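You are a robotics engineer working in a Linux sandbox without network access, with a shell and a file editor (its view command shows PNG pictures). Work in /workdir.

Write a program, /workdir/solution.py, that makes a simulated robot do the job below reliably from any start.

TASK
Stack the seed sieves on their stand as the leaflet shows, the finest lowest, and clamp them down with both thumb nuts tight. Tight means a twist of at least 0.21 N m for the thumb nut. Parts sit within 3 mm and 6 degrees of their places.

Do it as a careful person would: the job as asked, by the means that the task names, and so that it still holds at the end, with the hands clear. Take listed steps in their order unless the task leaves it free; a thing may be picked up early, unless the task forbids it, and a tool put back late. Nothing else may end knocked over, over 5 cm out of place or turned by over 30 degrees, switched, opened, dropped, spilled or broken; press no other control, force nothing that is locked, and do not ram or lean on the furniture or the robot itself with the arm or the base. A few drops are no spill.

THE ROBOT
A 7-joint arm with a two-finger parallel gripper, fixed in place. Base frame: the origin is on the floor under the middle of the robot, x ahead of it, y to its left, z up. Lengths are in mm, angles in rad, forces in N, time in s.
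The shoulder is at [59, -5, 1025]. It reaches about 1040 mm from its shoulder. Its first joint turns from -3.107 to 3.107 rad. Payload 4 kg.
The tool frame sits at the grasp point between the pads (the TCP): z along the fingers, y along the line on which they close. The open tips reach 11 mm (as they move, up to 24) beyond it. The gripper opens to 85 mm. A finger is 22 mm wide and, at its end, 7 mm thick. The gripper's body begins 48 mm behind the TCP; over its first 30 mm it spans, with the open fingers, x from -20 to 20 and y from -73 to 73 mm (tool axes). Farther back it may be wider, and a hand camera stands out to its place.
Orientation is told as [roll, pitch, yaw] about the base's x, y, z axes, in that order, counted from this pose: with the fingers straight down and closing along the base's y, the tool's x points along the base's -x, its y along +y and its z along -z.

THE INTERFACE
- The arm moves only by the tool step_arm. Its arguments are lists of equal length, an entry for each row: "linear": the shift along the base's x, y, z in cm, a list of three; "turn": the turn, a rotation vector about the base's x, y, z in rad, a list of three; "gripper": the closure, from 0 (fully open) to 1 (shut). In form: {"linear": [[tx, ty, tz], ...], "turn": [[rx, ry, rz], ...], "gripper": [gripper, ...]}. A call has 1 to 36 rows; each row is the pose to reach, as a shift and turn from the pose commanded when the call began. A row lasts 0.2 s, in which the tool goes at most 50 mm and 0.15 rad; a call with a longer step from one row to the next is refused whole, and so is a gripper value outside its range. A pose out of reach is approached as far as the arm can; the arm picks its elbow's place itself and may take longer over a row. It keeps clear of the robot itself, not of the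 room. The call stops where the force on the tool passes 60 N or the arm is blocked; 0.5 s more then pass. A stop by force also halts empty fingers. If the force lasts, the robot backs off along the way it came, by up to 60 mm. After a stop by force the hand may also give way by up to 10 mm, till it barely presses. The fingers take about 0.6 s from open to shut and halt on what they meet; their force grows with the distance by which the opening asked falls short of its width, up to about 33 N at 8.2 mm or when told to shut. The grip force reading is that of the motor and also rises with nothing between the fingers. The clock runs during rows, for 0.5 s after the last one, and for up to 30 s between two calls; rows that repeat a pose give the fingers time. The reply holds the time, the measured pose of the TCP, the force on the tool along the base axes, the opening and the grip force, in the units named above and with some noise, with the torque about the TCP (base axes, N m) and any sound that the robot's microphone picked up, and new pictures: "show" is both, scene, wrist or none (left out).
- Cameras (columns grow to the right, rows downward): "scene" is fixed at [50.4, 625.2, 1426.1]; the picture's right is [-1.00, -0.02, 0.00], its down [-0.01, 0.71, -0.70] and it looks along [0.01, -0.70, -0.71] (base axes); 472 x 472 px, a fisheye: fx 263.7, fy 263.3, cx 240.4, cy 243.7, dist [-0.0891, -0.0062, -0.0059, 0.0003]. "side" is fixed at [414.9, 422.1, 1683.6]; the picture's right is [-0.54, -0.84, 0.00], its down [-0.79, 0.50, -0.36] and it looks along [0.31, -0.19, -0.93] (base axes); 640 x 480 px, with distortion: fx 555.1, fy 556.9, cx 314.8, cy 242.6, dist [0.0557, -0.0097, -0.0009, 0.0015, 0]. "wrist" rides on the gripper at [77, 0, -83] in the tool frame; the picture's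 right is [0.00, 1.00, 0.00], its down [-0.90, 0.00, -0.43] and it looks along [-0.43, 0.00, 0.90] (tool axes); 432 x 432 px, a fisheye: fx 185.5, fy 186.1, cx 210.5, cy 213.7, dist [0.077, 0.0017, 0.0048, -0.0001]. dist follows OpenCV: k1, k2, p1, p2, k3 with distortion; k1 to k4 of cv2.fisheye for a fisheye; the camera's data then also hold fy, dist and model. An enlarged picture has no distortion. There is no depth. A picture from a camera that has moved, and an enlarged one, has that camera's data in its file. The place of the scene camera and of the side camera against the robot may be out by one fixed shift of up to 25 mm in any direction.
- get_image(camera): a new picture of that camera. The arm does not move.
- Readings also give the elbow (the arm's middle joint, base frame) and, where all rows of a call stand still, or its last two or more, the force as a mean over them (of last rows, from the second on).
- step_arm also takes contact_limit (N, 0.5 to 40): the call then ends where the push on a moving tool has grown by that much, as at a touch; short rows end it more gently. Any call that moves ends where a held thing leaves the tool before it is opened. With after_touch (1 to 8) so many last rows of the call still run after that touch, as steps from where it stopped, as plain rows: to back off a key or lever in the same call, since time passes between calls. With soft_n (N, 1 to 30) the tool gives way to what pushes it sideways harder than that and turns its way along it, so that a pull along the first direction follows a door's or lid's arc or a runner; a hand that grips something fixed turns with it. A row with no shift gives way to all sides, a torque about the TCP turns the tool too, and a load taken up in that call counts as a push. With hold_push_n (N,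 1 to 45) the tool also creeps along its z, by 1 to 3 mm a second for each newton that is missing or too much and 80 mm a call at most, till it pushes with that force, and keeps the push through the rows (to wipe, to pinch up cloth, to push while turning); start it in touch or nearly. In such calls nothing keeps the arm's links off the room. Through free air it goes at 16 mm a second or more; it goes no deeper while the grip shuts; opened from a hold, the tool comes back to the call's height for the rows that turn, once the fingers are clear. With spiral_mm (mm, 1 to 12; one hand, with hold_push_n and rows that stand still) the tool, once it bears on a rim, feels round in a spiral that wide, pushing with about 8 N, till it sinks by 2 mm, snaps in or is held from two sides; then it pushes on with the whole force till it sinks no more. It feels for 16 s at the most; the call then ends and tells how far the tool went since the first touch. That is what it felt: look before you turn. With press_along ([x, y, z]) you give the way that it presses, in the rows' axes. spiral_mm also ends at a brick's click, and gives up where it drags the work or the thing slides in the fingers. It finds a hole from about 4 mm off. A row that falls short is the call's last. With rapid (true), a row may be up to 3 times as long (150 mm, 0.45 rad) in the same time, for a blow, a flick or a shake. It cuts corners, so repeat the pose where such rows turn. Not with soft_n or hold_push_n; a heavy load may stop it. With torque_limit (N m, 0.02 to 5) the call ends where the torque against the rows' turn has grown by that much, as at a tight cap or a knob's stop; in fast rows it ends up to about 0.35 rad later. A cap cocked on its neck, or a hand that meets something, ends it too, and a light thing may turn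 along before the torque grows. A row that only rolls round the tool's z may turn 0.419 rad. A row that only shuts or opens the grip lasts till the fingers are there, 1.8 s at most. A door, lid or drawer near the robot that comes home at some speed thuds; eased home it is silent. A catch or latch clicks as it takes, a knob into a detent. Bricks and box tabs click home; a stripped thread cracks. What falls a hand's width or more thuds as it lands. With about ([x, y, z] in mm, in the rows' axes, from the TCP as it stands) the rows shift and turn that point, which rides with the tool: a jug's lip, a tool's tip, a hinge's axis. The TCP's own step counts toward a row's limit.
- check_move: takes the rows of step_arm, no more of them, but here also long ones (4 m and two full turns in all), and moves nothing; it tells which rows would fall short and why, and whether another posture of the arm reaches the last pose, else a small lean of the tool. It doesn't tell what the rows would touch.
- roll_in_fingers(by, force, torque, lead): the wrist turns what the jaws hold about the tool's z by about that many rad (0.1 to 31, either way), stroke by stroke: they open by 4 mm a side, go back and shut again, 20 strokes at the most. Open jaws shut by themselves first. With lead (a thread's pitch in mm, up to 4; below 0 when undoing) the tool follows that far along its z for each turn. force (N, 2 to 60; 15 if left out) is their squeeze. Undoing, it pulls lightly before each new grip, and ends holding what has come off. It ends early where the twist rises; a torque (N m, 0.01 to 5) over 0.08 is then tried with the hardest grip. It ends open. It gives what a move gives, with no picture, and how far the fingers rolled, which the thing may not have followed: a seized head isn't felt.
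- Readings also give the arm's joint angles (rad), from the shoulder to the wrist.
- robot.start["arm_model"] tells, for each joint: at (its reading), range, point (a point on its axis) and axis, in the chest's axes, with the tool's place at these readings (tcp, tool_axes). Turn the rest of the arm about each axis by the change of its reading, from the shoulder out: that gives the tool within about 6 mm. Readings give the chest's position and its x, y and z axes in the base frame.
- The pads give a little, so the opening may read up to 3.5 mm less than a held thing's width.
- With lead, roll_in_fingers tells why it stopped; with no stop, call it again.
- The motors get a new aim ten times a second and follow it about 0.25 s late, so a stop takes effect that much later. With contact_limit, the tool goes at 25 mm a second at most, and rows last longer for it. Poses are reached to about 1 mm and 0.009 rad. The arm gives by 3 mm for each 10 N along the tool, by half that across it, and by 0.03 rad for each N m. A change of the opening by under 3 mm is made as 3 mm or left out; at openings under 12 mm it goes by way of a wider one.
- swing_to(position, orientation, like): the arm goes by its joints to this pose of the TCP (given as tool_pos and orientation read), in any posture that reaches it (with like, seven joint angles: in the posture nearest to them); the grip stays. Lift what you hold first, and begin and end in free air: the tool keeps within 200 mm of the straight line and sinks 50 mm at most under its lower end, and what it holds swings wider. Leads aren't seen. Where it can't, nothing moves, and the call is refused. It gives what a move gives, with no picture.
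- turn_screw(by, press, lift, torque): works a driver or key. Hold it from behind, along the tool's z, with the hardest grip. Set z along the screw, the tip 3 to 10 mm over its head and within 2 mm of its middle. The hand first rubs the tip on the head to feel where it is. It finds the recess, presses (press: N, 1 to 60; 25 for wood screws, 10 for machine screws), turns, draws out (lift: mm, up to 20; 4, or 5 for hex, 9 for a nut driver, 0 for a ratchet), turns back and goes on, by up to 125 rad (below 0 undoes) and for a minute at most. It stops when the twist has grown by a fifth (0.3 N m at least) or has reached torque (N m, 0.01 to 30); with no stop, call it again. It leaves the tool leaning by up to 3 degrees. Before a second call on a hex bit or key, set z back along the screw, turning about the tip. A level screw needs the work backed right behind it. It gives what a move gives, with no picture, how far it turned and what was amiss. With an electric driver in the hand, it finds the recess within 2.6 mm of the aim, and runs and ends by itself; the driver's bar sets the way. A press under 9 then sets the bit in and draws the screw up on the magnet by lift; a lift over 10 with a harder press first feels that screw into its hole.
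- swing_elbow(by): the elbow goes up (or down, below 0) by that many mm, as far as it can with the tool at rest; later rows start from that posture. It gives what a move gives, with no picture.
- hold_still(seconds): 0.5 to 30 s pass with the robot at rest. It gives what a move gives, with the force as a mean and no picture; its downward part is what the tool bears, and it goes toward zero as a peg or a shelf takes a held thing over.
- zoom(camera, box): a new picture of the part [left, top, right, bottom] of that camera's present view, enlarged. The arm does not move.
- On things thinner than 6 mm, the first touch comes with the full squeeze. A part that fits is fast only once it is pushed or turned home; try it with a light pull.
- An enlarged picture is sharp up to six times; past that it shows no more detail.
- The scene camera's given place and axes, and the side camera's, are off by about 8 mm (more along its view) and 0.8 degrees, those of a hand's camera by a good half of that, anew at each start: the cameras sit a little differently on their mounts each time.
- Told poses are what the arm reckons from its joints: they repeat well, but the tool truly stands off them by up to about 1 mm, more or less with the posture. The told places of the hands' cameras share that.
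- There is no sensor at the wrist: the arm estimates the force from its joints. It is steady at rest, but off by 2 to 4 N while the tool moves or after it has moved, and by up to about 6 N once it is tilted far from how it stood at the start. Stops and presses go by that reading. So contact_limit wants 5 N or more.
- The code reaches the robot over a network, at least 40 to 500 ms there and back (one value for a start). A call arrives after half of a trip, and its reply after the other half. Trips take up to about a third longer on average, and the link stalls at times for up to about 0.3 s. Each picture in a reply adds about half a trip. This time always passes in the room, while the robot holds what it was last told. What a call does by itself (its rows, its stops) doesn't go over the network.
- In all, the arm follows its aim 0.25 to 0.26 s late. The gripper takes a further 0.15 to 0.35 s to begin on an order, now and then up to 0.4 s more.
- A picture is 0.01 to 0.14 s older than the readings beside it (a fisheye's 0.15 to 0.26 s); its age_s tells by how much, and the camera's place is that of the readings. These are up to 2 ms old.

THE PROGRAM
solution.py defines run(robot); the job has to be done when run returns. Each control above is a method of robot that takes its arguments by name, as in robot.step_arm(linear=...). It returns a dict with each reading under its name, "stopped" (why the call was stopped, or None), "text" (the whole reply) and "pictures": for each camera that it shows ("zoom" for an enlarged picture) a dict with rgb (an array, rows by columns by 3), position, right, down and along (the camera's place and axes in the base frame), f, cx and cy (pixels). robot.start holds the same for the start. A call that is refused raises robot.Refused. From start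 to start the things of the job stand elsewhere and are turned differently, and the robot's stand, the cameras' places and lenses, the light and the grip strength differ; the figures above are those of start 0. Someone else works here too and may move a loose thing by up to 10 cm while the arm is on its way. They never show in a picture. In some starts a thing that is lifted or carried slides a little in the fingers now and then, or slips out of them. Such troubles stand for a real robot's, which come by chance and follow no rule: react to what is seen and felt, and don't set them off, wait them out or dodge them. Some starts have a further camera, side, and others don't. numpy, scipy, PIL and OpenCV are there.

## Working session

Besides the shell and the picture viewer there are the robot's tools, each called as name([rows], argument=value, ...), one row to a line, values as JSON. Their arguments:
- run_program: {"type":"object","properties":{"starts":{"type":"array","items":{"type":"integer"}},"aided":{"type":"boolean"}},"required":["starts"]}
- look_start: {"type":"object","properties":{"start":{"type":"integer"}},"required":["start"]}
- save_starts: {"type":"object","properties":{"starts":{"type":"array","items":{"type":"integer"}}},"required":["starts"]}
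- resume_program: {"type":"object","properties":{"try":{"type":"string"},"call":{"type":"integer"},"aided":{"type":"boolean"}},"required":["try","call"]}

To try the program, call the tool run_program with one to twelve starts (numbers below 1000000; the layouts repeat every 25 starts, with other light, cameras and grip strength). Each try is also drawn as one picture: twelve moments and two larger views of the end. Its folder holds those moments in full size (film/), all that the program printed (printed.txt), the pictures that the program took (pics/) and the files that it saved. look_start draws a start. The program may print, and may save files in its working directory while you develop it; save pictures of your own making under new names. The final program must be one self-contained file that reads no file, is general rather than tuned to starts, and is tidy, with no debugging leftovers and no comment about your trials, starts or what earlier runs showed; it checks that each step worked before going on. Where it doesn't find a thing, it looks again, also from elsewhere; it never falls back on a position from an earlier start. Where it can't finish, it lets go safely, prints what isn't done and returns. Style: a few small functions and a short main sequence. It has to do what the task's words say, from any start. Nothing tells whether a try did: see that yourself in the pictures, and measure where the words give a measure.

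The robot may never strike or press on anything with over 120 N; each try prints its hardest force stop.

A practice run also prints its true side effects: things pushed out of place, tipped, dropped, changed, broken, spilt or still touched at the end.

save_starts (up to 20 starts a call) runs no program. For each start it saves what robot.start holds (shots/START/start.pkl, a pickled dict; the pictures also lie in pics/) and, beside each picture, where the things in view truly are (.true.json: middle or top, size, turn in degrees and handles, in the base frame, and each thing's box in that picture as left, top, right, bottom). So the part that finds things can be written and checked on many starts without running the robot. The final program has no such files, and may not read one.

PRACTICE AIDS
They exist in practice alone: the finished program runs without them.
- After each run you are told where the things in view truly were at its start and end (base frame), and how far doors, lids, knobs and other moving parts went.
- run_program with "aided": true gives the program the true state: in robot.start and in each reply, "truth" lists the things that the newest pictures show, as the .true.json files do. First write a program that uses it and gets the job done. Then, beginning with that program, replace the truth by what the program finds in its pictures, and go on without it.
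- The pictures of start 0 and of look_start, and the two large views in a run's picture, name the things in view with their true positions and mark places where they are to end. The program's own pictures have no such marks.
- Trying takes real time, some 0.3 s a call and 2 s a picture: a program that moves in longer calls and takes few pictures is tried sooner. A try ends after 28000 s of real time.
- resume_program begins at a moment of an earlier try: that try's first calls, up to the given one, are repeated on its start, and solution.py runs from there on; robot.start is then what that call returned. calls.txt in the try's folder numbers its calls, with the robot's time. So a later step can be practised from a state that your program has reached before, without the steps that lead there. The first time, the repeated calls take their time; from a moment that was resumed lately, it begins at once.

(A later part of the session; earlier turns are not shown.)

```bash
cd /workdir; cat src/g_*.py
```

```text
# ---------------------------------------------------------------- the bench

FOUND = .45  # the share of a thing's edges that must show
CRUISE = 205  # what is carried stays this high over the board
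STAND_MARKS = np.array([(STUDS[0], 0, 185), (STUDS[1], 0, 185), (0, 0, 20)])


class Bench:
    """Where the things are, and the ways to find that out."""

    def __init__(self, arm):
        self.arm, self.parts, self.random = arm, leaflet(), np.random.default_rng(0)
        self.board = self.stand = self.load = self.held = None
        self.upset = set()  # the shapes of parts that may have fallen over

    def loose(self):
        return [part for part in self.parts if not part.done and part is not self.load]

    def things(self, but=None):
        """The shapes and poses of the stand and the parts, as far as they are known."""
        parts = [part for part in self.parts if part is not but and part is not self.load and part.pose is not None]
        things = [(part.shape, self.stand @ part.place if part.done else part.pose) for part in parts]
        return things if but is STAND else things + [(STAND, self.stand)]

    def look(self, pose, radius):
        return self.arm.look(pose, radius, [(self.load.shape, self.held)] if self.load else [])

    def target(self, part):
        """Where a part is let go."""
        return raised(self.stand @ part.place, part.kind.proud)

    def way_up(self, tool):
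        """Two poses: as far straight over this one as the arm reaches, and where hand and load clear everything."""
        points = np.r_[[[0, 0, 25]], apply(self.held, self.load.shape.points)] if self.load else [[0, 0, 25]]
        climb = self.board[2, 3] + CRUISE - apply(tool, points)[:, 2].min()
        poses = [raised(tool, height) for height in np.linspace(climb, 0, 20)]
        return next((pose for pose in poses if self.arm.reaches(pose)), tool), self.arm.near(poses[0])

    def rise(self):
        for pose in self.way_up(self.arm.pose):
            if pose[2, 3] > self.arm.pose[2, 3] + 3:
                self.arm.move(pose)

    def travel(self, tool):
        self.rise()
        self.arm.move(self.way_up(tool)[1])

    def board_towards(self, bearing):
        """The board, if two pictures taken towards this bearing agree on it."""
        arm, finds = self.arm, []
        arm.face(bearing)
        for side in (-70, 70):
            arm.aim(apply(frame(arm.shoulder, (0, 0, bearing)), [570, side, 230]), .35)
            finds.append(match_board(arm.picture()))
        (other, _), (board, score) = sorted(finds, key=lambda find: find[1])
        return board if score > .3 and distance(other, board) < 50 else None

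    def find_board(self):
        """Look round for the board, beginning where the first picture seems to show it."""
        guess, score = match_board(self.arm.lens)
        first = self.arm.bearing(guess if score > .15 else self.arm.pose)
        for bearing in first + np.array([0, .6, -.6, 1.2, -1.2, 1.8, -1.8, .3, -.3, .9, -.9]):
            with suppress(Trouble):
                self.board = self.board_towards(bearing)
            if self.board is not None:
                return
        raise Trouble('the board is not in sight')

    def overview(self):
        """Views of the whole board from four points, which differ each time."""
        views, scatter = [], np.array([25, 25, 25] if self.stand is None else [60, 60, 25])
        for x, y in (-120, -100), (120, -100), (120, 40), (-120, 40):
            self.arm.aim(apply(self.board, [x, y, 400] + self.random.uniform(-scatter, scatter)), .15)
            views += [self.look(self.board @ frame(tile), 142) for tile in product((-195, 0, 195), (-100, 100), [0])]
        return views

    def scan(self, views):
        self.board = level(locate(BOARD, self.board, views, BOARD.doubt)[0])
        return edge_volume(views, self.board)

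    def find_stand(self, views, volume):
        guesses = candidates(STAND, STAND.lies, volume, self.board, 3) + [self.stand] * (self.stand is not None)
        stand, fit = max((locate(STAND, guess, views, STAND.doubt) for guess in guesses), key=lambda found: found[1])
        if fit < .35:
            raise Trouble('the stand is not in sight')
        reverse = self.stand is not None and stand[:, 0] @ self.stand[:, 0] < 0
        self.stand = level(stand) @ frame(turn=(0, 0, np.pi * reverse))

    def taken(self, pose):
        """Whether another thing is known to be right there."""
        return any(distance(pose, other) < 12 for _, other in self.things())

    def buried(self, shape, pose):
        """Whether a fit lies inside the stand or under the mat, where no part can be."""
        inside = STAND.solids[0].excess(apply(inv(self.stand) @ pose, shape.points)).max(1) < -2
        return inside.mean() > .1 or shape.bottom(pose) < self.board[2, 3] + min(GROUNDS) - 8

    def guesses(self, shape, volume, last):
        """Where parts of this shape were or belong, then where else the volume shows one and nothing is known to be."""
        for part in self.loose():
            if part.shape is shape:
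                yield from [last[part]] * (last[part] is not None) + [self.target(part)] * part.handled
        for lies in [shape.lies] + [OVERTURNED] * (shape in self.upset):
            for pose in candidates(shape, lies, volume, self.board, 16):
                if not any(covers(*thing, pose) for thing in self.things()):
                    yield pose

    def find_parts(self, shape, views, volume, last):
        """Give each loose part of this shape the best fit of its colour."""
        fits = {part: .4 for part in self.loose() if part.shape is shape}
        for guess in self.guesses(shape, volume, last) if fits else ():
            close, others = [view for view in views if view.frames(view.project(guess[:3, 3]))], self.things()
            if not close:
                continue
            pose, fit = recognise(shape, guess, close, others, .65, shape in self.upset)
            name = colour(shape, pose, close, others)
            part = min((part for part in fits if part.colour == name), key=fits.get, default=None)
            if part and not self.taken(pose) and not self.buried(shape, pose):
                worth = fit - .15 * any(distance(pose, other) < 12 for other in part.doubted)
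                if worth > fits[part]:
                    part.pose, fits[part] = pose if fit > .6 or distance(pose, guess) > 12 else guess, worth
            if min(fits.values()) > .72:
                return

    def stand_views(self):
        return [self.look(self.stand @ frame(mark), radius) for mark, radius in zip(STAND_MARKS, (30, 30, 105))]

    def calibration_views(self):
        """Views of the stand from five poses of the hand, turned and leant in different ways."""
        arm, bearing, groups = self.arm, self.arm.bearing(self.stand), []
        turns = sorted(wrap(heading(self.stand) - bearing + np.pi / 4 * np.arange(1, 8, 2)), key=abs)[:3]
        tools = [tool_frame(apply(self.stand, [0, 0, 240]), bearing + turn) for turn in sorted(turns)]
        for lean in np.outer((-.45, .45), (np.cos(bearing), np.sin(bearing), 0)):
            tools.append(tool_frame(apply(self.stand, [0, 0, 150]), bearing + turns[0], lean) @ frame((0, 0, -130)))
        for tool in tools:
            arm.move(arm.near(tool))
            groups.append(self.stand_views())
        return groups

    def calibrate(self):
        """Find the camera's true place on the hand: the one in which all views of the stand agree."""
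        arm, groups = self.arm, self.calibration_views()

        def poses(x):
            return arm.told_mount @ frame(x[:3], x[3:6]), self.stand @ frame(x[6:9], (0, 0, x[9]))

        def misses(x):
            mount, stand = poses(x)
            return np.r_[np.ravel([apply(views[0].tool @ mount @ pose, STAND_MARKS) - apply(stand, STAND_MARKS)
                                   for views, pose in zip(groups, seen)]), x[:3] / 20, x[3:6] / .05]

        for spread in np.outer((6, 1), (1, 1, 1, .004, .004, .007)):
            seen = [inv(views[0].camera) @ locate(STAND, self.stand, views, spread)[0] for views in groups]
            fit = least_squares(misses, np.zeros(10), loss='soft_l1', f_scale=.5, x_scale='jac')
            arm.mount, self.stand = poses(fit.x)
        if np.percentile(np.abs(fit.fun), 75) > 1:
            arm.mount = arm.told_mount
            raise Trouble('the views of the stand do not agree')

    def survey(self):
        """Find the stand and all loose parts anew; the first time, the camera is calibrated too."""
        views = self.overview()
        volume = self.scan(views)
        self.find_stand(views, volume)
        if self.arm.mount is self.arm.told_mount:
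            self.calibrate()
            volume = self.scan(views)
        self.board[2, 3] = self.stand[2, 3]
        last = {part: part.pose for part in self.loose()}
        for part in last:
            part.pose = None
        for shape in SIEVE, LID, PAN, BAR, NUT:
            self.find_parts(shape, views, volume, last)
        for part, pose in last.items():  # what was not seen may be hidden, so the hand keeps clear of where it was
            if part.pose is None and pose is not None and not self.taken(pose):
                part.pose = pose

    def check_stand(self):
        stand, fit = locate(STAND, self.stand, self.stand_views(), (2, 2, .1, .001, .001, .02), self.things(STAND))
        if fit < .4:
            raise Trouble('the stand is not where it was')
        self.stand = level(stand)

    def inspect(self, part):
        """Measure a part's pose from three sides."""
        if part.pose is None:
            raise Trouble('it is not in sight')
        self.arm.untwist()
        views, over = [], frame(part.pose[:3, 3], (0, 0, self.arm.bearing(part.pose)))
        back = min(200, (self.board[2, 3] + CRUISE + 80 - part.pose[2, 3]))
        for tool in tool_frame((-back, 0, 0), 0, (0, -.3, 0)), tool_frame((0, 0, 0), -1), tool_frame((0, 0, 0), 1):
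            self.travel(over @ tool)
            views.append(self.look(part.pose, max(80, part.shape.size + 20)))
        part.pose, fit = recognise(part.shape, part.pose, views, self.things(part), .78, part.shape in self.upset)
        if fit < FOUND or colour(part.shape, part.pose, views, self.things(part)) != part.colour:
            raise Trouble('it is not where it was')

    def seated(self, part, proud=0):
        """Whether the part was last seen in its place, or at most so much over it."""
        x, y, z = (part.pose - self.stand @ part.place)[:3, 3]
        return norm([x, y, z - np.clip(z, 0, proud)]) < 2.8 and part.kind.askew(part.pose) < .1

    def inspect_load(self):
        """Measure how the part sits in the fingers."""
        if not self.arm.holds():
            raise Trouble('it is not in the fingers')
        shape, pose = self.load.shape, self.arm.pose @ self.held
        view = self.arm.look(pose, shape.size + 15)
        guesses = [raised(pose, -slide) for slide in (0, 5, 10)]
        pose, fit = best_fit(shape, guesses, [view], (3, .5, 3, .02, .1, .01), self.things(self.load), .75)
        if fit < FOUND:
            raise Trouble('it sits badly in the fingers')
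        self.held = inv(view.tool) @ pose


def covers(shape, pose, other):
    """Whether the other pose's middle lies in or right over a thing."""
    x, y, z = (apply(pose, shape.points) - other[:3, 3]).T
    return ((np.hypot(x, y) < 8) & (np.abs(z) < 40)).any()
```

```bash
cd /workdir; cat src/h_*.py; cat dev/debug.py | head -150
```

```text
# ---------------------------------------------------------------- the work

TRIES = 10
STEEPEST = .7  # how far the hand may lean
LEEWAY = 42  # how far the stand may be drawn from where it stood
TIGHT = (.22, .33)  # N m: the twist that counts as tight, and a last pull beyond it


def crowding(tool, solids, clouds):
    """A cost that grows steeply as the hand's solids come near any of these clouds of points."""
    clouds = [apply(inv(tool), cloud) for cloud in clouds if len(cloud)]
    return sum((4 / max(.1, 1.5 + min(solid.gap(cloud) for solid in solids))) ** 2 for cloud in clouds)


def around(clouds, pose, radius, flare=0):
    """The clouds' points inside an upright cone over a pose."""
    return [cloud[norm(cloud[:, :2] - pose[:2, 3], axis=1) < radius + flare * (cloud[:, 2] - pose[2, 3])]
            for cloud in clouds]


class Job(Bench):
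    """The handling of the parts."""

    leeway = LEEWAY

    def obstacles(self, part):
        """Points on everything else; the cloth's place is only assumed, and is left out where the part lies by it."""
        scenery = [BOARD, MAT, LEAFLET] + [CLOTH] * int(CLOTH.gap(self.board, part.pose[None, :3, 3]) > 20)
        things = self.things(part) + [(shape, self.board) for shape in scenery]
        return [apply(pose, shape.points) for shape, pose in things]

    def squeeze(self, tool, width, clouds, bound):
        """How crowded the hand is at a pose and on its way down to it; it stops counting at a bound."""
        solids = hand_solids(width + SPARE) + hand_solids(width)[:4]
        clouds, (bend, top), worst = around(clouds, tool, 100, 1.5), self.way_up(tool), 0
        for pose in [*np.linspace(tool, bend, 2 + int(distance(tool, bend) / 25)), *np.linspace(bend, top, 5)[1:-1]]:
            if worst < bound:
                worst = max(worst, crowding(pose, solids, clouds))
        return worst

    def choose(self, options, part, width, limit):
        """The cheapest of these (cost, tool pose, ...) that is in reach and has room on its way down, or None."""
        arm, tips = self.arm, hand_solids(width + SPARE)[:4] + hand_solids(width)[:4]
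        options = [(cost + 2 * tilt(tool) + 6 * abs(tool[2, 1]) + .3 * arm.twist(tool), tool, *rest)
                   for cost, tool, *rest in options
                   if tool[2, 2] < -np.cos(STEEPEST) and arm.twist(tool) < 2.3 and arm.reaches(tool)]
        clouds, best, choice, nearby = self.obstacles(part), np.inf, None, {}
        for cost, tool, *rest in sorted(options, key=lambda option: option[0]):
            cell, bound = tuple(np.round(tool[:3, 3], -1)), min(limit, best - cost)
            if bound > 0 and cell not in nearby:
                nearby[cell] = around(clouds, frame(cell), width / 2 + 40)
            if bound > 0 and crowding(tool, tips, nearby[cell]) < bound:
                squeeze = self.squeeze(tool, width, clouds, bound)
                if squeeze < bound:
                    best, choice = cost + squeeze, (tool, *rest)
        return choice

    def approach(self, tool, short):
        """Go over a pose and come down to so many mm above it."""
        self.travel(tool)
        bend, top = self.way_up(tool)
        if distance(bend, top) > 10 and distance(bend, tool) > short:
            self.arm.descend(bend)
        self.arm.descend(self.arm.near(raised(tool, short)))

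    def plan_pick(self, part):
        """The best way to take the part, shunning those that have failed."""
        for width in sorted({hold.width for hold in part.kind.holds}, reverse=True):
            ways = [(part.pose @ turn @ hold.tool, hold) for turn, hold in product(part.kind.turns, part.kind.holds)
                    if hold.width == width]
            options = [(hold.cost + 6 * sum(alike(tool, tried) for tried in part.tried), tool, hold)
                       for tool, hold in ways]
            choice = self.choose(options, part, width, 20)
            if choice:
                return choice

    def pick(self, part):
        """Lift a part; tells whether the hold is square."""
        arm, choice = self.arm, self.plan_pick(part)
        if not choice:
            raise Trouble('the hand cannot get at it')
        tool, hold = choice
        part.tried.append(tool)
        arm.grip(hold.width + SPARE)
        self.approach(tool, 40)
        view = self.look(part.pose, part.shape.size + 15)
        pose, fit = locate(part.shape, part.pose, [view], (1, 1, 1, .03, .03, .01), self.things(part))
        if fit < .4 or norm((pose - part.pose)[:2, 3]) > 4:
            raise Trouble('it is not where it was')
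        arm.follow(raised(tool, 0 if hold.square else -4), rows=20, contact_limit=6)
        if arm.pose[2, 3] > tool[2, 3] + 4:
            raise Trouble('something is in the way')
        self.held = inv(hold.tool) if hold.square else inv(arm.pose) @ part.pose
        arm.grip(0)
        if abs(arm.width - hold.width) > 5:
            arm.grip(hold.width + SPARE)
            raise Trouble('the fingers did not take it')
        self.load, part.handled, part.tried = part, True, []
        self.rise()
        return hold.square

    def release(self):
        """Open the fingers and draw them back."""
        arm, part = self.arm, self.load
        part.pose, self.load = arm.pose @ self.held, None
        arm.grip(arm.width + SPARE)
        arm.follow(arm.near(arm.pose @ frame((0, 0, -15))))
        self.rise()

    def spots(self, part):
        """The points of the board that are clearest of everything and easy to reach, with their costs."""
        things = self.things(part) + [(BOARD, self.board)]
        points = np.concatenate([apply(pose, shape.points) for shape, pose in things])
        points, size = points[points[:, 2] > self.board[2, 3] + 3], part.shape.size
        grid = product(np.linspace(size - 255, 255 - size, 15), np.linspace(size - 140, 60, 7), [0])
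        spots = apply(self.board, list(grid))
        rooms = [norm(points[:, :2] - spot[:2], axis=1).min() - size for spot in spots]
        spots = [(100 / room + norm(spot - self.arm.pose[:3, 3]) / 300, spot) for room, spot in zip(rooms, spots)
                 if room > 4 and self.arm.reaches(tool_frame(spot + [0, 0, 100], 0), 30)]
        return sorted(spots, key=lambda spot: spot[0])[:8]

    def plan_park(self, part):
        options, spots = [], self.spots(part)
        leans = [(0, pitch, 0) for pitch in np.linspace(-.68, .68, 15)]
        leans += [(roll, 0, 0) for roll in (-.66, -.3, .3, .66)]
        for spin, lean in product(spins(12), leans):
            tool = spin @ tool_frame((0, 0, 0), 0, lean)
            pose = tool @ self.held
            foot = [*pose[:2, 3], part.shape.bottom(pose) - 2]
            options += [(cost + 20 * part.kind.askew(pose), frame(spot - foot) @ tool) for cost, spot in spots]
        return self.choose(options, part, self.arm.width, 5)

    def park(self, part):
        """Set the part down, to be taken afresh: as upright as can be on the board, else where it came from."""
        tool, = self.plan_park(part) or [part.pose @ inv(self.held)]
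        self.approach(tool, 12)
        self.arm.follow(raised(tool, -10), rows=20, contact_limit=6)
        self.release()
        if part.kind.askew(part.pose) < 1.1:
            part.pose = part.shape.resting(level(part.pose), self.board[2, 3])

    def seat(self, part, spin):
        """Lower the part into its seat; where it stands on an edge, try a little to the side."""
        arm, clear = self.arm, part.kind.entry + 3
        self.check_stand()
        arm.descend(raised(self.target(part) @ spin @ inv(self.held), clear + 5))
        self.inspect_load()
        for nudge in (0, 0, 0), (1.2, 0, 0), (-1.2, 0, 0), (0, 1.2, 0), (0, -1.2, 0), (2.4, 0, 0), (-2.4, 0, 0):
            goal = self.target(part) @ spin @ frame(nudge)
            tool = goal @ inv(self.held)
            arm.settle(raised(tool, clear))
            arm.follow(raised(tool, -2), rows=20, contact_limit=6)
            self.inspect_load()
            if (arm.pose @ self.held - goal)[2, 3] < .4 * part.kind.entry:
                return self.release()
            arm.move(raised(arm.pose, clear))
        raise Trouble('it does not go into its seat')

    def plan_seat(self, part):
        options = [(0, self.target(part) @ turn @ inv(self.held), turn) for turn in part.kind.turns]
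        return self.choose(options, part, self.arm.width, 1.6)

    def put(self, part):
        """Put the part in its place if the hold allows it, else down on the board."""
        self.inspect_load()
        choice = self.plan_seat(part)
        if not choice:
            return self.park(part)
        self.travel(choice[0])
        self.seat(part, choice[1])

    def tighten(self, nut):
        """Screw a nut down until the twist rises."""
        arm, height = self.arm, (nut.pose - self.stand @ nut.place)[2, 3] + 19
        arm.grip(nut.kind.holds[0].width + 14)
        self.travel(tool_frame(nut.pose[:3, 3], arm.bearing(nut.pose)))
        self.check_stand()
        tool = tool_frame(apply(self.stand @ nut.place, [0, 0, height]), arm.bearing(nut.pose))
        arm.descend(tool)
        arm.settle(tool)
        for _ in range(6):
            stopped = arm.do(arm.robot.roll_in_fingers, by=20, force=15, torque=TIGHT[0], lead=1.25)
            if stopped:
                break
        if 'twist' not in str(stopped):
            raise Trouble(stopped or 'it does not come tight')
        arm.do(arm.robot.roll_in_fingers, by=1, force=60, torque=TIGHT[1], lead=1.25)
        nut.pose, nut.tight = self.stand @ nut.place, True

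    def draw_stand_near(self):
        """Where the upright hand would not reach a stud, draw the stand a little closer by that post."""
        arm = self.arm
        for post in (self.stand @ frame((x, 0, 0), (0, 0, np.pi * (x < 0))) for x in STUDS):
            top = tool_frame(apply(post, [0, 0, 215]), 0)
            if arm.reaches(top) or self.leeway < 1:
                continue
            pull = arm.near(top, 15)[:3, 3] - top[:3, 3]
            pull *= min(1, self.leeway / norm(pull))
            tools = [post @ frame((0, 0, 130), (0, -lean, 0)) @ tool_frame((0, 0, 18), 0)
                     for lean in np.arange(0, .6, .02)]
            tool = next((tool for tool in tools if arm.reaches(tool, 8)), tools[-1])
            arm.grip(34)
            self.travel(tool)
            arm.descend(tool)
            arm.grip(0)
            self.leeway -= norm(pull)
            arm.follow(frame(pull) @ tool, rows=20)
            arm.grip(34)
            self.stand = frame((arm.pose - tool)[:3, 3] * [1, 1, 0]) @ self.stand
            self.rise()
            self.check_stand()

    def get_clear(self):
        """Feel whether the load is still there, rise, and set the hand upright."""
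        self.arm.grip(self.arm.opening)
        if not self.arm.holds():
            self.load = None
            self.arm.grip(max(self.arm.opening, 40))
        with suppress(Trouble):
            self.rise()
        self.arm.move(self.way_up(tool_frame(self.arm.pose[:3, 3], heading(self.arm.pose)))[1])

    def recover(self):
        """Find everything again, and put down what is still in the fingers."""
        self.get_clear()
        self.survey()
        if self.load:
            self.park(self.load)

    def advance(self, part):
        """Look where a part is, and do the next thing that it needs."""
        self.inspect(part)
        if not part.tight and not self.seated(part, part.kind.proud):
            if part.kind is BARS and not part.handled:
                self.draw_stand_near()
            if self.pick(part):
                self.put(part)
            else:
                self.park(part)
        else:
            if part.kind is NUTS:
                self.tighten(part)
                self.inspect(part)
            part.done = self.seated(part)

    def fit(self, part):
        """Bring a part to its place, starting afresh after any trouble."""
        lost = part.pose is None
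        for _ in range(TRIES):
            try:
                if lost:
                    self.recover()
                lost = False
                self.advance(part)
            except Trouble as why:
                print(f'{part.name}: {why}')
                lost = True
                if part.handled:
                    self.upset.add(part.shape)
                elif part.pose is not None:
                    part.doubted.append(part.pose)
            if part.done:
                return
        raise Trouble(f'the {part.name} did not get to its place')

    def withdraw(self):
        """Set down what is still in the fingers, and take the hand well clear."""
        if self.board is None:
            return
        with suppress(Trouble):
            self.get_clear()
            if self.load:
                self.park(self.load)
        with suppress(Trouble):
            if self.load:
                self.arm.follow(raised(self.arm.pose, -CRUISE), contact_limit=6)
                self.release()
            self.arm.face(self.arm.bearing(self.arm.pose))


def run(robot):
    job = Job(Arm(robot))
    try:
        job.find_board()
        for part in job.parts:
            job.fit(part)
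        print('The sieves are stacked and both thumb nuts are tight.')
    except Trouble as why:
        print(f'Stopped: {why}. Not done:', ', '.join(part.name for part in job.parts if not part.done))
    finally:
        job.withdraw()


# ---- development log
import pickle as _pk, time as _time, traceback as _tb
np.set_printoptions(suppress=True, precision=1, linewidth=200)
_ALL = open('all.txt', 'w'); _LOG = open('log.txt', 'w'); _REC = open('fits.pkl', 'wb'); _S = dict(n=0, pic=0, clock=0, truth=[], last={}, label='', k=0)
_NAMES = {id(globals()[n]): n for n in 'PAN SIEVE LID NUT BAR STAND BOARD'.split()}
def _log(*a): print(f"[{_S['n']:3d} {_S['clock']:5.0f}]", *a, file=_LOG, flush=True)
def _rv(T): return np.r_[T[:3, 3], np.degrees(Rotation.from_matrix(T[:3, :3]).as_rotvec())]
class _Robot:
    def __init__(s, r): s._r = r; s.start = r.start; s.Refused = r.Refused
    def __getattr__(s, name):
        def call(**kw):
            r = getattr(s._r, name)(**kw); _S['n'] += 1; _S['clock'] = r.get('clock', _S['clock'])
            print(_S['n'], _S['clock'], _S['label'], name, len(kw.get('linear', [])), np.multiply(kw['linear'][-1], 10) if 'linear' in kw else '', *[r.get(k) for k in ('tool_pos', 'orientation', 'ft_force', 'torque', 'grip_width', 'joint angles', 'stopped')], file=_ALL, flush=True)
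            if r.get('truth'): _S['truth'] = r['truth']
            if 'tool_pos' in r: _S['last'] = r
            if r.get('stopped') or r.get('heard') or name == 'roll_in_fingers':
                _log('   ', name, (r.get('stopped') or '')[:70], r.get('heard', ''), r.get('fingers rolled', ''), r.get('tool_pos'), 'F', r.get('ft_force'), 'w', r.get('grip_width'))
            return r
        return call
def _err(pose):
    T = [t for t in _S['truth'] if 'tilt' in t and 'centre' in t and t['name'] not in ('sieve stand', 'sieve board')]
    if not T: return ''
    t = min(T, key=lambda t: norm(pose[:3, 3] - t['centre']))
    return f"err {pose[:3, 3] - t['centre']} true tilt {t['tilt']} {t['name']}"
def _fit(f):
    def g(shape, guess, views, *a):
        _S['k'] += 1
        try: pose, q = f(shape, guess, views, *a)
        finally: _S['k'] -= 1
        if _S['k'] == 0 and _S['label'] not in ('survey', 'calibrate'):
            _S['pic'] += 1
            if isinstance(guess, list): guess = guess[0]
            _log(f"  fit#{_S['pic']}", _S['label'], _NAMES[id(shape)], f'q {q:.2f} moved', _rv(inv(guess) @ pose), f'tilt {np.degrees(tilt(pose)):.1f}', '' if shape is STAND else _err(pose))
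            others = a[0] if f.__name__ == 'recognise' else a[1]
            _pk.dump(dict(i=_S['pic'], label=_S['label'], shape=_NAMES[id(shape)], guess=guess, pose=pose, q=q, mount=views[0].arm.mount, truth=_S['truth'],
                          spread=None if f.__name__ == 'recognise' else a[0], others=[(_NAMES[id(s)], p) for s, p in others],
                          views=[(v.jpg, v.tool, v.focal, v.centre, v.width, v.carried) for v in views]), _REC); _REC.flush()
        return pose, q
    return g
locate = _fit(locate); recognise = _fit(recognise); best_fit = _fit(best_fit)
_vi = View.__init__
def _vinit(s, picture, arm, carried):
    _vi(s, picture, arm, carried); s.width = arm.width; s.carried = [(_NAMES[id(a)], b) for a, b in carried]
    s.jpg = cv2.imencode('.jpg', picture['rgb'], [1, 97, cv2.IMWRITE_JPEG_SAMPLING_FACTOR, cv2.IMWRITE_JPEG_SAMPLING_FACTOR_444])[1]
View.__init__ = _vinit
def _hook(name):
    f = getattr(Job, name)
    def g(self, *a):
        old, _S['label'] = _S['label'], name; t = _time.process_time()
        if name in ('advance', 'park', 'tighten', 'recover'): _log(name.upper(), *[p.name for p in a], 'j', np.round(_S['last'].get('joint angles', []), 1))
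        try: r = f(self, *a)
        except Trouble as e:
            if not getattr(e, 'told', 0): e.told = 1; _log('!!! TROUBLE in', name, e)
            raise
        finally: _S['label'] = old
        if name == 'calibrate': _log('mount', _rv(inv(self.arm.told_mount) @ self.arm.mount), 'stand', _rv(self.stand))
        if name == 'survey':
            _log(f'survey {_time.process_time() - t:.0f}s', [(p.name[:5], None if p.pose is None else p.pose[:3, 3].round().tolist()) for p in self.loose()])
        if name == 'plan_pick' and r: _log('  hold', _rv(r[1].tool @ frame(turn=(np.pi, 0, 0))), 'flat', r[1].square, r[1].width, 'tool', r[0][:3, 3], np.degrees(tilt(r[0])).round(1), f'{_time.process_time() - t:.0f}s')
        if name == 'plan_park' and r: _log('  park', r[0][:3, 3], 'tool tilt', np.degrees(tilt(r[0])).round(), 'part tilt', np.degrees(tilt(r[0] @ self.held)).round())
        if name == 'pick': _log('  width', self.arm.width, 'force', _S['last'].get('grasp_force'))
        if name == 'inspect': _log('  off place', (inv(self.stand @ a[0].place) @ a[0].pose)[:3, 3])
        if name == 'inspect_load': _log('  over target', (inv(self.target(self.load)) @ self.arm.pose @ self.held)[:3, 3], 'F', _S['last'].get('ft_force'))
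        return r
    setattr(Job, name, g)
for _n in 'advance park tighten recover calibrate survey plan_pick plan_park pick inspect inspect_load check_stand seat draw_stand_near find_board put'.split(): _hook(_n)
_mb = match_board
def match_board(p):
    r = _mb(p); _log('  board', r[0][:3, 3], round(float(r[1]), 2)); return r
_ov = Job.overview
def _overview(s):
    views = _ov(s); _S['pic'] += 1; _log(f"  overview#{_S['pic']}")
    _pk.dump(dict(i=_S['pic'], label='overview', board=s.board, stand=s.stand, load=s.load and s.load.name, held=s.held, mount=s.arm.mount, truth=_S['truth'],
                  parts=[(p.pose, p.handled, p.done) for p in s.parts], views=[(v.jpg, v.tool, v.focal, v.centre, v.width, v.carried) for v in views]), _REC); _REC.flush()
    return views
Job.overview = _overview
_sc = Job.scan
def _scan(s, views):
    r = _sc(s, views); _pk.dump(dict(i=-_S['pic'], label='scan', board=s.board, stand=s.stand, mount=s.arm.mount), _REC); return r
Job.scan = _scan
_move = Arm.move
def _mv(s, goal, **k):
    try: _move(s, goal, **k)
    except Trouble as e:
        if 'short' in str(e): _log('SHORT', goal[:3, 3], s.pose[:3, 3], np.degrees(tilt(goal)).round(), _S['last']['joint angles'], _S['last']['text'][:300].replace('\n', ' '))
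        raise
Arm.move = _mv
_run = run
def run(robot):
    try: _run(_Robot(robot))
    except Exception: _log(_tb.format_exc()); raise
    _log('END cpu', round(_time.process_time()))
```

```bash
cd /workdir; grep -n -i -E "draw|bar|nut|TROUBLE|SHORT" runs/033_start297/log.txt | cut -c1-260 | head -90
```

```text
104:[266   566] ADVANCE clamp bar j [-0.1  1.   0.   0.4 -0.   1.7  1. ]
105:[272   578]   fit#44 inspect BAR q 0.77 moved [ 0.3 -0.3  0.6 -0.   0.2  0.2] tilt 0.6 err [0.1 0.  1.2] true tilt 0 clamp bar
109:[286   632]   fit#46 pick BAR q 0.95 moved [-0.5  1.  -0.   5.1 -0.4 -0.1] tilt 5.1 err [1.  0.6 1.2] true tilt 0 clamp bar
111:[291   645] PARK clamp bar j [ 0.1  1.1  0.4  0.2 -0.4  1.6 -1.5]
114:[299   670] ADVANCE clamp bar j [ 0.2  1.1  0.2  0.2 -0.5  1.8 -0.2]
115:[305   681]   fit#47 inspect BAR q 0.67 moved [-1.1  6.6  0.7 -0.  -0.1 -0.2] tilt 0.1 err [-0.2  1.   2.2] true tilt 0 clamp bar
118:[309   702]   fit#48 pick BAR q 0.95 moved [ 0.4 -0.4 -1.4 -0.1  0.4 -0.1] tilt 0.4 err [0.2 0.5 0.8] true tilt 0 clamp bar
120:[313   712]   fit#49 inspect_load BAR q 0.96 moved [-0.7  1.  -2.5  0.1  0.7 -0.2] tilt 0.6 err [-0.1  0.9  0.4] true tilt 0 clamp bar
123:[319   718]   fit#51 inspect_load BAR q 1.00 moved [ 0.1  0.6  2.2 -0.6 -0.7  0.1] tilt 0.6 err [1.1 0.5 2.1] true tilt 0 clamp bar
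126:[325   728]   fit#52 inspect_load BAR q 0.85 moved [-0.2  1.   0.6 -1.4  0.4  0.1] tilt 1.5 err [ 1.9 -0.4  1.8] true tilt 1 clamp bar
128:[328   732] ADVANCE clamp bar j [ 0.1  0.9  0.4  0.7 -0.3  1.6 -0. ]
129:[334   743]   fit#53 inspect BAR q 0.74 moved [-2.7  1.  -1.   1.4 -0.4  0.2] tilt 0.0 err [ 0.2 -0.1  1.3] true tilt 0 clamp bar
131:[334   743] ADVANCE first thumb nut j [-0.   0.9  0.2  0.7 -0.2  1.6  1.1]
132:[340   762]   fit#54 inspect NUT q 0.70 moved [ 0.4 -0.9 -1.8  0.3  1.5 -0. ] tilt 2.0 err [0.4 0.3 0.9] true tilt 0 thumb nut
135:[344   780]   fit#55 pick NUT q 0.75 moved [ 0.3  0.3  0.4 -0.6 -0.6  2.4] tilt 1.3 err [0.7 0.1 1.3] true tilt 0 thumb nut
137:[348   790]   fit#56 inspect_load NUT q 0.79 moved [-0.3  0.6 -0.   0.8  1.5  2.1] tilt 1.0 err [0.5 0.4 0.5] true tilt 1 thumb nut
140:[354   797]   fit#58 inspect_load NUT q 0.83 moved [-0.8  0.6  1.1 -0.   0.4 -2.2] tilt 0.7 err [0.4 0.3 1.9] true tilt 1 thumb nut
142:[360   807]   fit#59 inspect_load NUT q 0.84 moved [-0.4  0.4  0.5  0.3 -0.3  0.6] tilt 0.5 err [0.3 0.  1.3] true tilt 0 thumb nut
144:[363   812] ADVANCE first thumb nut j [ 0.   0.7  0.2  1.1 -0.1  1.3  0.1]
145:[369   822]   fit#60 inspect NUT q 0.79 moved [-0.9  0.7  0.2  0.3  0.4  0.1] tilt 0.5 err [0.3 0.2 0.8] true tilt 0 thumb nut
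147:[369   822] TIGHTEN first thumb nut j [-0.1  0.7 -0.1  1.1  0.   1.4  1. ]
153:[390  1044]   fit#62 inspect NUT q 0.83 moved [ 0.1 -0.1 -0.4  0.4 -0.2  0.1] tilt 0.5 err [0.2 0.4 1.1] true tilt 0 thumb nut
155:[390  1044] ADVANCE second thumb nut j [-0.2  0.7 -0.2  1.   0.2  1.4  0.9]
156:[396  1056]   fit#63 inspect NUT q 0.74 moved [ 0.3 -0.  -0.3  0.5  1.9  0. ] tilt 1.8 err [0.4 0.3 1.8] true tilt 0 thumb nut
159:[400  1074]   fit#64 pick NUT q 0.87 moved [ 0.6 -0.  -0.6 -0.4 -2.1  2. ] tilt 0.7 err [ 0.4 -0.2  1.2] true tilt 0 thumb nut
161:[404  1084]   fit#65 inspect_load NUT q 0.84 moved [-0.8  0.4 -1.  -0.8  1.6  2.3] tilt 0.7 err [-0.2  0.5  0.3] true tilt 1 thumb nut
164:[410  1090]   fit#67 inspect_load NUT q 0.83 moved [-0.5  1.   0.7 -0.1  0.1  0.2] tilt 0.2 err [0.2 0.5 1.6] true tilt 0 thumb nut
166:[416  1101]   fit#68 inspect_load NUT q 0.92 moved [-0.7  1.1  0.5  0.   0.1 -0.1] tilt 0.2 err [0.1 0.5 0.8] true tilt 0 thumb nut
168:[419  1105] ADVANCE second thumb nut j [-0.1  1.1 -0.2  0.2  0.1  1.8 -0. ]
169:[425  1116]   fit#69 inspect NUT q 0.92 moved [-0.6  1.   0.4  0.2 -0.1  0.1] tilt 0.1 err [0.3 0.4 0.6] true tilt 0 thumb nut
171:[425  1116] TIGHTEN second thumb nut j [-0.1  1.1 -0.1  0.2  0.1  1.8  1. ]
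175:[437  1242] !!! TROUBLE in tighten the grip shut on nothing
179:[469  1265] ADVANCE second thumb nut j [ 0.6  1.   1.4  0.6 -1.1  1.8  0.3]
180:[477  1315]   fit#72 inspect NUT q 0.87 moved [-0.2  0.2  0.5  0.5 -1.6 -0. ] tilt 0.6 err [ 0.5 -0.3  1.4] true tilt 0 thumb nut
182:[477  1315] TIGHTEN second thumb nut j [-0.1  1.1  0.2  0.2 -0.2  1.8  1. ]
184:[484  1325] SHORT [759.5 -77.8 955.2] [750.4 -76.9 963.1] 0.0 [-0.108, 1.21, 0.305, 0.03, -0.304, 1.895, 0.01] clock: 1324.8 tool_pos: [750.4, -76.9, 963.1] orientation: [-0.002, 0.007, 3.033] ft_force: [-1.7, -0.2, -0.3] torque: [0.09, -0.43, 0.06] grip_w
185:[484  1325] !!! TROUBLE in tighten the arm fell short
189:[516  1348] ADVANCE second thumb nut j [ 0.3  0.7  0.3  0.9 -0.2  1.4  0.1]
190:[522  1391]   fit#75 inspect NUT q 0.88 moved [ 0.1  0.1 -0.1  0.8 -1.7 -0. ] tilt 0.9 err [ 0.5 -0.6  1.3] true tilt 0 thumb nut
192:[522  1391] TIGHTEN second thumb nut j [-0.1  1.1  0.3  0.2 -0.3  1.8  1. ]
194:[529  1401] SHORT [759.5 -77.9 955.6] [750.2 -77.4 963.5] 0.0 [-0.106, 1.208, 0.483, 0.03, -0.482, 1.901, 0.007] clock: 1400.7 tool_pos: [750.2, -77.4, 963.5] orientation: [-0.002, 0.009, 3.028] ft_force: [-2.2, 0.7, -0.1] torque: [-0.07, -0.45, -0.01] gri
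195:[529  1401] !!! TROUBLE in tighten the arm fell short
199:[561  1423] ADVANCE second thumb nut j [ 0.4  0.6  0.5  1.1 -0.3  1.4  0.2]
200:[569  1470]   fit#78 inspect NUT q 0.89 moved [ 0.4  0.2  0.1  0.5 -1.1  0. ] tilt 0.6 err [ 0.3 -0.4  1.5] true tilt 0 thumb nut
202:[569  1470] TIGHTEN second thumb nut j [-0.1  1.1  0.2  0.2 -0.2  1.9  1. ]
204:[576  1480] SHORT [759.9 -78.3 955. ] [750.1 -77.1 962.9] 0.0 [-0.108, 1.211, 0.271, 0.028, -0.265, 1.897, 0.009] clock: 1479.9 tool_pos: [750.1, -77.1, 962.9] orientation: [0.002, 0.007, 3.033] ft_force: [-1.1, -0.6, 0.2] torque: [0.1, -0.28, 0.06] grip_w
205:[576  1480] !!! TROUBLE in tighten the arm fell short
209:[608  1502] ADVANCE second thumb nut j [ 0.3  0.6  0.2  1.1 -0.1  1.3  0.1]
210:[614  1525]   fit#81 inspect NUT q 0.68 moved [ 0.3  0.3  1.4 -1.2 -0.5 -0.6] tilt 1.4 err [ 0.6 -0.4  2.1] true tilt 0 thumb nut
212:[614  1525] TIGHTEN second thumb nut j [-0.1  1.1  0.3  0.2 -0.3  1.8  1. ]
214:[621  1545] SHORT [758.6 -78.  956. ] [751.  -77.2 962. ] 0.0 [-0.106, 1.208, 0.368, 0.037, -0.365, 1.89, 0.007] clock: 1544.7 tool_pos: [751.0, -77.2, 962.0] orientation: [-0.002, 0.008, 3.028] ft_force: [-0.4, 0.1, -0.8] torque: [0.0, -0.18, -0.1] grip_w
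215:[621  1545] !!! TROUBLE in tighten the arm fell short
219:[653  1568] ADVANCE second thumb nut j [ 0.4  0.8  0.4  0.6 -0.3  1.6  0.1]
220:[659  1611]   fit#84 inspect NUT q 0.87 moved [ 0.9  0.2  1.2  0.3 -1.4 -0. ] tilt 0.9 err [ 0.5 -0.4  1.5] true tilt 0 thumb nut
222:[659  1611] TIGHTEN second thumb nut j [-0.1  1.1  0.4  0.2 -0.4  1.8  1.1]
224:[666  1621] SHORT [760.2 -78.3 955. ] [750.  -77.3 962.5] 0.0 [-0.103, 1.21, 0.59, 0.024, -0.583, 1.904, 0.003] clock: 1621.0 tool_pos: [750.0, -77.3, 962.5] orientation: [0.002, 0.007, 3.024] ft_force: [-1.9, -1.2, -0.4] torque: [0.18, -0.47, 0.11] grip_w
225:[666  1621] !!! TROUBLE in tighten the arm fell short
229:[698  1643] ADVANCE second thumb nut j [ 0.5  0.7  0.6  0.8 -0.4  1.6  0.2]
230:[706  1691]   fit#87 inspect NUT q 0.85 moved [-0.1  0.1  0.8 -0.2 -0.8 -0.1] tilt 0.4 err [ 0.4 -0.4  1.6] true tilt 0 thumb nut
232:[706  1691] TIGHTEN second thumb nut j [-0.1  1.1  0.2  0.2 -0.1  1.8  1. ]
234:[713  1700] SHORT [758.5 -77.5 955.8] [751.3 -77.2 960.8] 0.0 [-0.11, 1.215, 0.22, 0.028, -0.22, 1.892, 0.002] clock: 1700.0 tool_pos: [751.3, -77.2, 960.8] orientation: [-0.002, 0.009, 3.026] ft_force: [0.5, -0.3, 1.3] torque: [0.09, -0.05, 0.03] grip_wid
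235:[713  1700] !!! TROUBLE in tighten the arm fell short
239:[745  1723] ADVANCE second thumb nut j [ 0.2  0.9  0.2  0.4 -0.2  1.7  0. ]
240:[751  1767]   fit#90 inspect NUT q 0.91 moved [ 0.  -0.   0.1  0.3 -0.2  0.1] tilt 0.7 err [ 0.5 -0.4  1.7] true tilt 0 thumb nut
242:[751  1767] TIGHTEN second thumb nut j [-0.1  1.1  0.3  0.2 -0.3  1.8  1. ]
244:[758  1776] SHORT [759.4 -78.3 955.5] [749.7 -76.8 963.4] 0.0 [-0.103, 1.204, 0.38, 0.038, -0.372, 1.894, 0.007] clock: 1776.2 tool_pos: [749.7, -76.8, 963.4] orientation: [0.003, 0.007, 3.03] ft_force: [-1.8, -1.0, -0.7] torque: [0.16, -0.41, 0.04] grip_w
245:[758  1776] !!! TROUBLE in tighten the arm fell short
249:[790  1799] ADVANCE second thumb nut j [ 0.4  0.7  0.4  0.8 -0.3  1.5  0.1]
250:[796  1842]   fit#93 inspect NUT q 0.78 moved [ 0.1  0.  -0.5 -0.9 -0.3  0. ] tilt 1.1 err [ 0.5 -0.4  1.2] true tilt 0 thumb nut
252:[796  1842] TIGHTEN second thumb nut j [-0.1  1.1  0.4  0.2 -0.4  1.8  1.1]
254:[803  1852] SHORT [760.2 -78.2 954.8] [748.9 -77.2 963.6] 0.0 [-0.103, 1.203, 0.525, 0.04, -0.52, 1.901, 0.012] clock: 1851.8 tool_pos: [748.9, -77.2, 963.6] orientation: [-0.002, 0.003, 3.032] ft_force: [-1.7, -0.3, -0.1] torque: [0.09, -0.36, -0.05] grip
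255:[803  1852] !!! TROUBLE in tighten the arm fell short
```

```bash
cd /workdir; sed -n 104,112p runs/033_start297/log.txt | cut -c1-250; sed -n 168,180p runs/033_start297/log.txt | cut -c1-250; echo; awk '$1>=273 && $1<=287' runs/033_start297/all.txt | cut -c1-260; echo; awk '$1>=426 && $1<=442' runs/033_start297/all.txt | cut -c1-260; cat runs/033_start297/printed.txt | head -30
```

```text
[266   566] ADVANCE clamp bar j [-0.1  1.   0.   0.4 -0.   1.7  1. ]
[272   578]   fit#44 inspect BAR q 0.77 moved [ 0.3 -0.3  0.6 -0.   0.2  0.2] tilt 0.6 err [0.1 0.  1.2] true tilt 0 clamp bar
[272   578]   off place [  91.2  206.9 -169.4]
[282   606]   fit#45 check_stand STAND q 0.82 moved [ 0.5  2.4 -0.   0.1  0.1 -1.1] tilt 0.2 
[282   606]   hold [60.  -1.3 22.9 14.9  0.   0. ] flat False 24 tool [866.7  71.  770.5] 14.9 12s
[286   632]   fit#46 pick BAR q 0.95 moved [-0.5  1.  -0.   5.1 -0.4 -0.1] tilt 5.1 err [1.  0.6 1.2] true tilt 0 clamp bar
[291   645]   width 25.2 force 33.6
[291   645] PARK clamp bar j [ 0.1  1.1  0.4  0.2 -0.4  1.6 -1.5]
[291   645]   park [763.3 218.1 782.2] tool tilt 17.0 part tilt 2.0
[419  1105] ADVANCE second thumb nut j [-0.1  1.1 -0.2  0.2  0.1  1.8 -0. ]
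[425  1116]   fit#69 inspect NUT q 0.92 moved [-0.6  1.   0.4  0.2 -0.1  0.1] tilt 0.1 err [0.3 0.4 0.6] true tilt 0 thumb nut
[425  1116]   off place [ 0.5 -0.2  6.9]
[425  1116] TIGHTEN second thumb nut j [-0.1  1.1 -0.1  0.2  0.1  1.8  1. ]
[430  1120]   fit#70 check_stand STAND q 0.70 moved [-0.1  0.1 -0.1  0.1  0.1  0.1] tilt 0.2 
[436  1190]     roll_in_fingers   12.619 [749.7, -61.2, 953.3] F [-1.0, 0.8, -0.3] w 42.0
[437  1242]     roll_in_fingers the grip shut on nothing  1.99 [754.7, -48.1, 948.3] F [-3.0, -0.3, -0.3] w 0.0
[437  1242] !!! TROUBLE in tighten the grip shut on nothing
[437  1242] RECOVER j [-0.   1.2  1.1  0.1 -1.1  1.9  1.3]
[469  1265]   overview#71
[469  1265] survey 415s [('secon', [760.0, -79.0, 936.0])]
[469  1265] ADVANCE second thumb nut j [ 0.6  1.   1.4  0.6 -1.1  1.8  0.3]
[477  1315]   fit#72 inspect NUT q 0.87 moved [-0.2  0.2  0.5  0.5 -1.6 -0. ] tilt 0.6 err [ 0.5 -0.3  1.4] true tilt 0 thumb nut

273 587.5 draw_stand_near step_arm 2 [0. 0. 0.] [732.7, 110.0, 980.9] [0.005, 0.0, -1.981] [-1.0, 0.4, 1.0] [-0.06, -0.29, 0.02] 34.3 [0.18, 1.1, 0.164, 0.23, -0.147, 1.812, 1.019] None
274 591.0 draw_stand_near step_arm 13 [  31.  -172.3   -0.4] [763.5, -61.7, 979.7] [-0.001, 0.082, 2.934] [-0.3, 2.3, -0.5] [-0.34, -0.11, -0.07] 34.3 [-0.056, 1.096, 0.26, 0.244, -0.232, 1.726, -0.086] None
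275 595.3 draw_stand_near step_arm 4 [ 19.1  -2.2 -81.1] [783.0, -64.1, 899.0] [-0.002, 0.079, 2.934] [-2.1, 0.0, -0.8] [-0.1, -0.47, 0.06] 34.3 [-0.038, 1.171, 0.314, 0.344, -0.286, 1.564, -0.063] None
276 597.1 draw_stand_near step_arm 2 [0. 0. 0.] [782.9, -65.1, 899.4] [0.0, 0.079, 2.932] [-2.5, -2.1, 0.1] [-0.26, -0.37, -0.01] 14.0 [-0.04, 1.169, 0.316, 0.346, -0.284, 1.564, -0.065] None
277 602.1 draw_stand_near step_arm 21 [-42.1   4.9  -0.8] [744.9, -59.7, 899.7] [-0.002, 0.092, 2.934] [7.5, -2.7, -1.0] [-0.06, -0.44, 0.0] 14.0 [0.019, 0.981, 0.312, 0.771, -0.262, 1.326, -0.009] None
278 604.5 draw_stand_near step_arm 2 [0. 0. 0.] [745.3, -59.9, 898.8] [-0.002, 0.094, 2.934] [-1.5, -1.2, 0.2] [0.07, -0.34, 0.05] 34.3 [0.019, 0.983, 0.312, 0.768, -0.262, 1.325, -0.009] None
279 606.1 draw_stand_near step_arm 4 [ 0.   0.  81.7] [740.6, -60.1, 980.3] [-0.005, 0.078, 2.934] [-2.3, 1.2, 2.1] [-0.22, -0.34, 0.01] 34.3 [-0.012, 0.963, 0.309, 0.543, -0.255, 1.578, -0.038] None
280 606.1 check_stand zoom 0  None None None None None None None
281 606.1 check_stand zoom 0  None None None None None None None
282 606.1 check_stand zoom 0  None None None None None None None
283 620.9 pick step_arm 2 [0. 0. 0.] [740.7, -59.8, 980.3] [-0.005, 0.078, 2.934] [-2.4, 1.3, 2.0] [-0.23, -0.36, 0.0] 34.3 [-0.012, 0.963, 0.309, 0.541, -0.255, 1.578, -0.038] None
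284 624.3 pick step_arm 13 [ 82.1 127.   -0.6] [822.7, 67.2, 979.7] [-0.26, -0.009, 1.688] [-0.3, 0.5, -0.4] [-0.19, 0.0, -0.07] 34.3 [0.117, 1.129, 0.412, 0.204, -0.414, 1.566, -1.492] None
285 632.2 pick step_arm 6 [  40.     3.5 -169.2] [862.7, 71.2, 810.9] [-0.26, -0.011, 1.689] [-1.2, 0.0, 1.5] [-0.04, -0.16, 0.06] 34.3 [0.117, 1.361, 0.391, 0.218, -0.415, 1.319, -1.484] None
286 632.2 pick zoom 0  None None None None None None None
287 638.6 pick step_arm 21 [  4.   -0.2 -44.4] [867.7, 71.5, 770.6] [-0.263, -0.012, 1.681] [1.7, -0.1, 5.0] [0.07, -0.02, -0.02] 37.1 [0.113, 1.422, 0.386, 0.204, -0.415, 1.267, -1.494] None

426 1117.8 tighten step_arm 2 [0. 0. 0.] [738.9, -59.9, 980.8] [-0.001, -0.002, -2.23] [-2.0, -0.1, 0.3] [-0.08, -0.55, 0.0] 39.9 [-0.098, 1.121, -0.086, 0.188, 0.08, 1.834, 0.991] None
427 1120.4 tighten step_arm 9 [ 0.4  1.  -0.2] [739.5, -59.0, 980.1] [-0.005, -0.003, 3.058] [-1.0, 0.3, -1.5] [0.05, -0.26, -0.04] 39.9 [-0.094, 1.129, -0.031, 0.169, 0.023, 1.847, 0.003] None
428 1120.4 check_stand zoom 0  None None None None None None None
429 1120.4 check_stand zoom 0  None None None None None None None
430 1120.4 check_stand zoom 0  None None None None None None None
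431 1124.0 tighten step_arm 2 [  7.3  -0.1 -22.6] [746.4, -58.9, 957.7] [0.005, 0.0, 3.051] [-1.0, 0.1, -1.6] [-0.06, -0.27, -0.02] 39.9 [-0.087, 1.134, -0.024, 0.232, 0.028, 1.775, -0.009] None
432 1125.2 tighten step_arm 2 [ 0.4 -0.2 -0.2] [747.3, -59.5, 957.8] [-0.003, 0.004, 3.06] [-1.5, 0.2, -1.8] [-0.07, -0.29, -0.02] 39.9 [-0.093, 1.133, -0.03, 0.234, 0.024, 1.772, 0.003] None
433 1126.3 tighten step_arm 2 [-0.5  0.4 -0.3] [746.5, -58.8, 957.1] [0.005, 0.002, 3.051] [-1.3, -0.7, -1.2] [0.13, -0.29, -0.03] 39.9 [-0.087, 1.131, -0.024, 0.241, 0.028, 1.77, -0.009] None
434 1127.5 tighten step_arm 2 [ 0.3 -0.3  0.4] [747.0, -58.6, 957.5] [-0.005, -0.003, 3.06] [-0.9, -1.0, -0.5] [0.15, -0.21, -0.1] 39.9 [-0.093, 1.152, -0.03, 0.192, 0.023, 1.801, 0.003] None
435 1128.7 tighten step_arm 2 [-0.2 -0.5 -0. ] [747.2, -59.7, 958.3] [0.003, 0.0, 3.051] [-1.2, -1.2, -0.5] [0.27, -0.33, -0.09] 39.9 [-0.089, 1.141, -0.026, 0.211, 0.026, 1.787, -0.007] None
436 1189.6 tighten roll_in_fingers 0  [749.7, -61.2, 953.3] [0.01, 0.0, 1.956] [-1.0, 0.8, -0.3] [-0.04, -0.25, 0.01] 42.0 [-0.086, 1.227, 0.22, 0.024, -0.213, 1.901, -1.091] None
437 1242.3 tighten roll_in_fingers 0  [754.7, -48.1, 948.3] [0.002, -0.002, -1.986] [-3.0, -0.3, -0.3] [0.09, -0.65, -0.01] 0.0 [-0.005, 1.208, 1.138, 0.133, -1.094, 1.874, 1.288] the grip shut on nothing
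438 1244.1 recover step_arm 2 [0. 0. 0.] [754.7, -48.1, 948.4] [0.002, -0.002, -1.986] [-2.4, 0.1, 0.2] [0.01, -0.52, 0.01] 42.0 [-0.005, 1.208, 1.138, 0.133, -1.094, 1.874, 1.288] None
439 1245.3 recover step_arm 2 [0. 0. 0.] [754.7, -48.1, 948.3] [0.002, -0.002, -1.986] [-2.5, -0.1, 0.1] [0.02, -0.53, 0.03] 42.0 [-0.005, 1.208, 1.138, 0.133, -1.094, 1.874, 1.288] None
440 1246.7 recover step_arm 2 [-14.    1.   32.3] [740.5, -47.0, 981.3] [0.002, -0.002, -1.986] [-2.1, -1.4, -0.5] [0.19, -0.45, 0.0] 42.0 [0.035, 1.141, 1.143, 0.225, -1.059, 1.897, 1.339] None
441 1247.8 recover step_arm 2 [ 0.   0.  -0.7] [740.7, -46.8, 979.5] [0.002, -0.002, -1.986] [-2.0, -1.0, -0.6] [0.11, -0.43, 0.06] 42.0 [0.038, 1.141, 1.143, 0.232, -1.059, 1.894, 1.342] None
442 1251.0 survey step_arm 10 [-268.6  147.8   90.7] [471.8, 100.9, 1070.6] [-0.005, 0.15, -2.901] [0.1, -1.4, 0.3] [0.2, -0.1, -0.01] 42.0 [1.227, 0.719, 1.859, 1.635, -0.808, 1.613, 0.834] None
second thumb nut: the grip shut on nothing
second thumb nut: the arm fell short
second thumb nut: the arm fell short
second thumb nut: the arm fell short
second thumb nut: the arm fell short
second thumb nut: the arm fell short
second thumb nut: the arm fell short
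second thumb nut: the arm fell short
second thumb nut: the arm fell short
Stopped: the second thumb nut did not get to its place. Not done: second thumb nut
```

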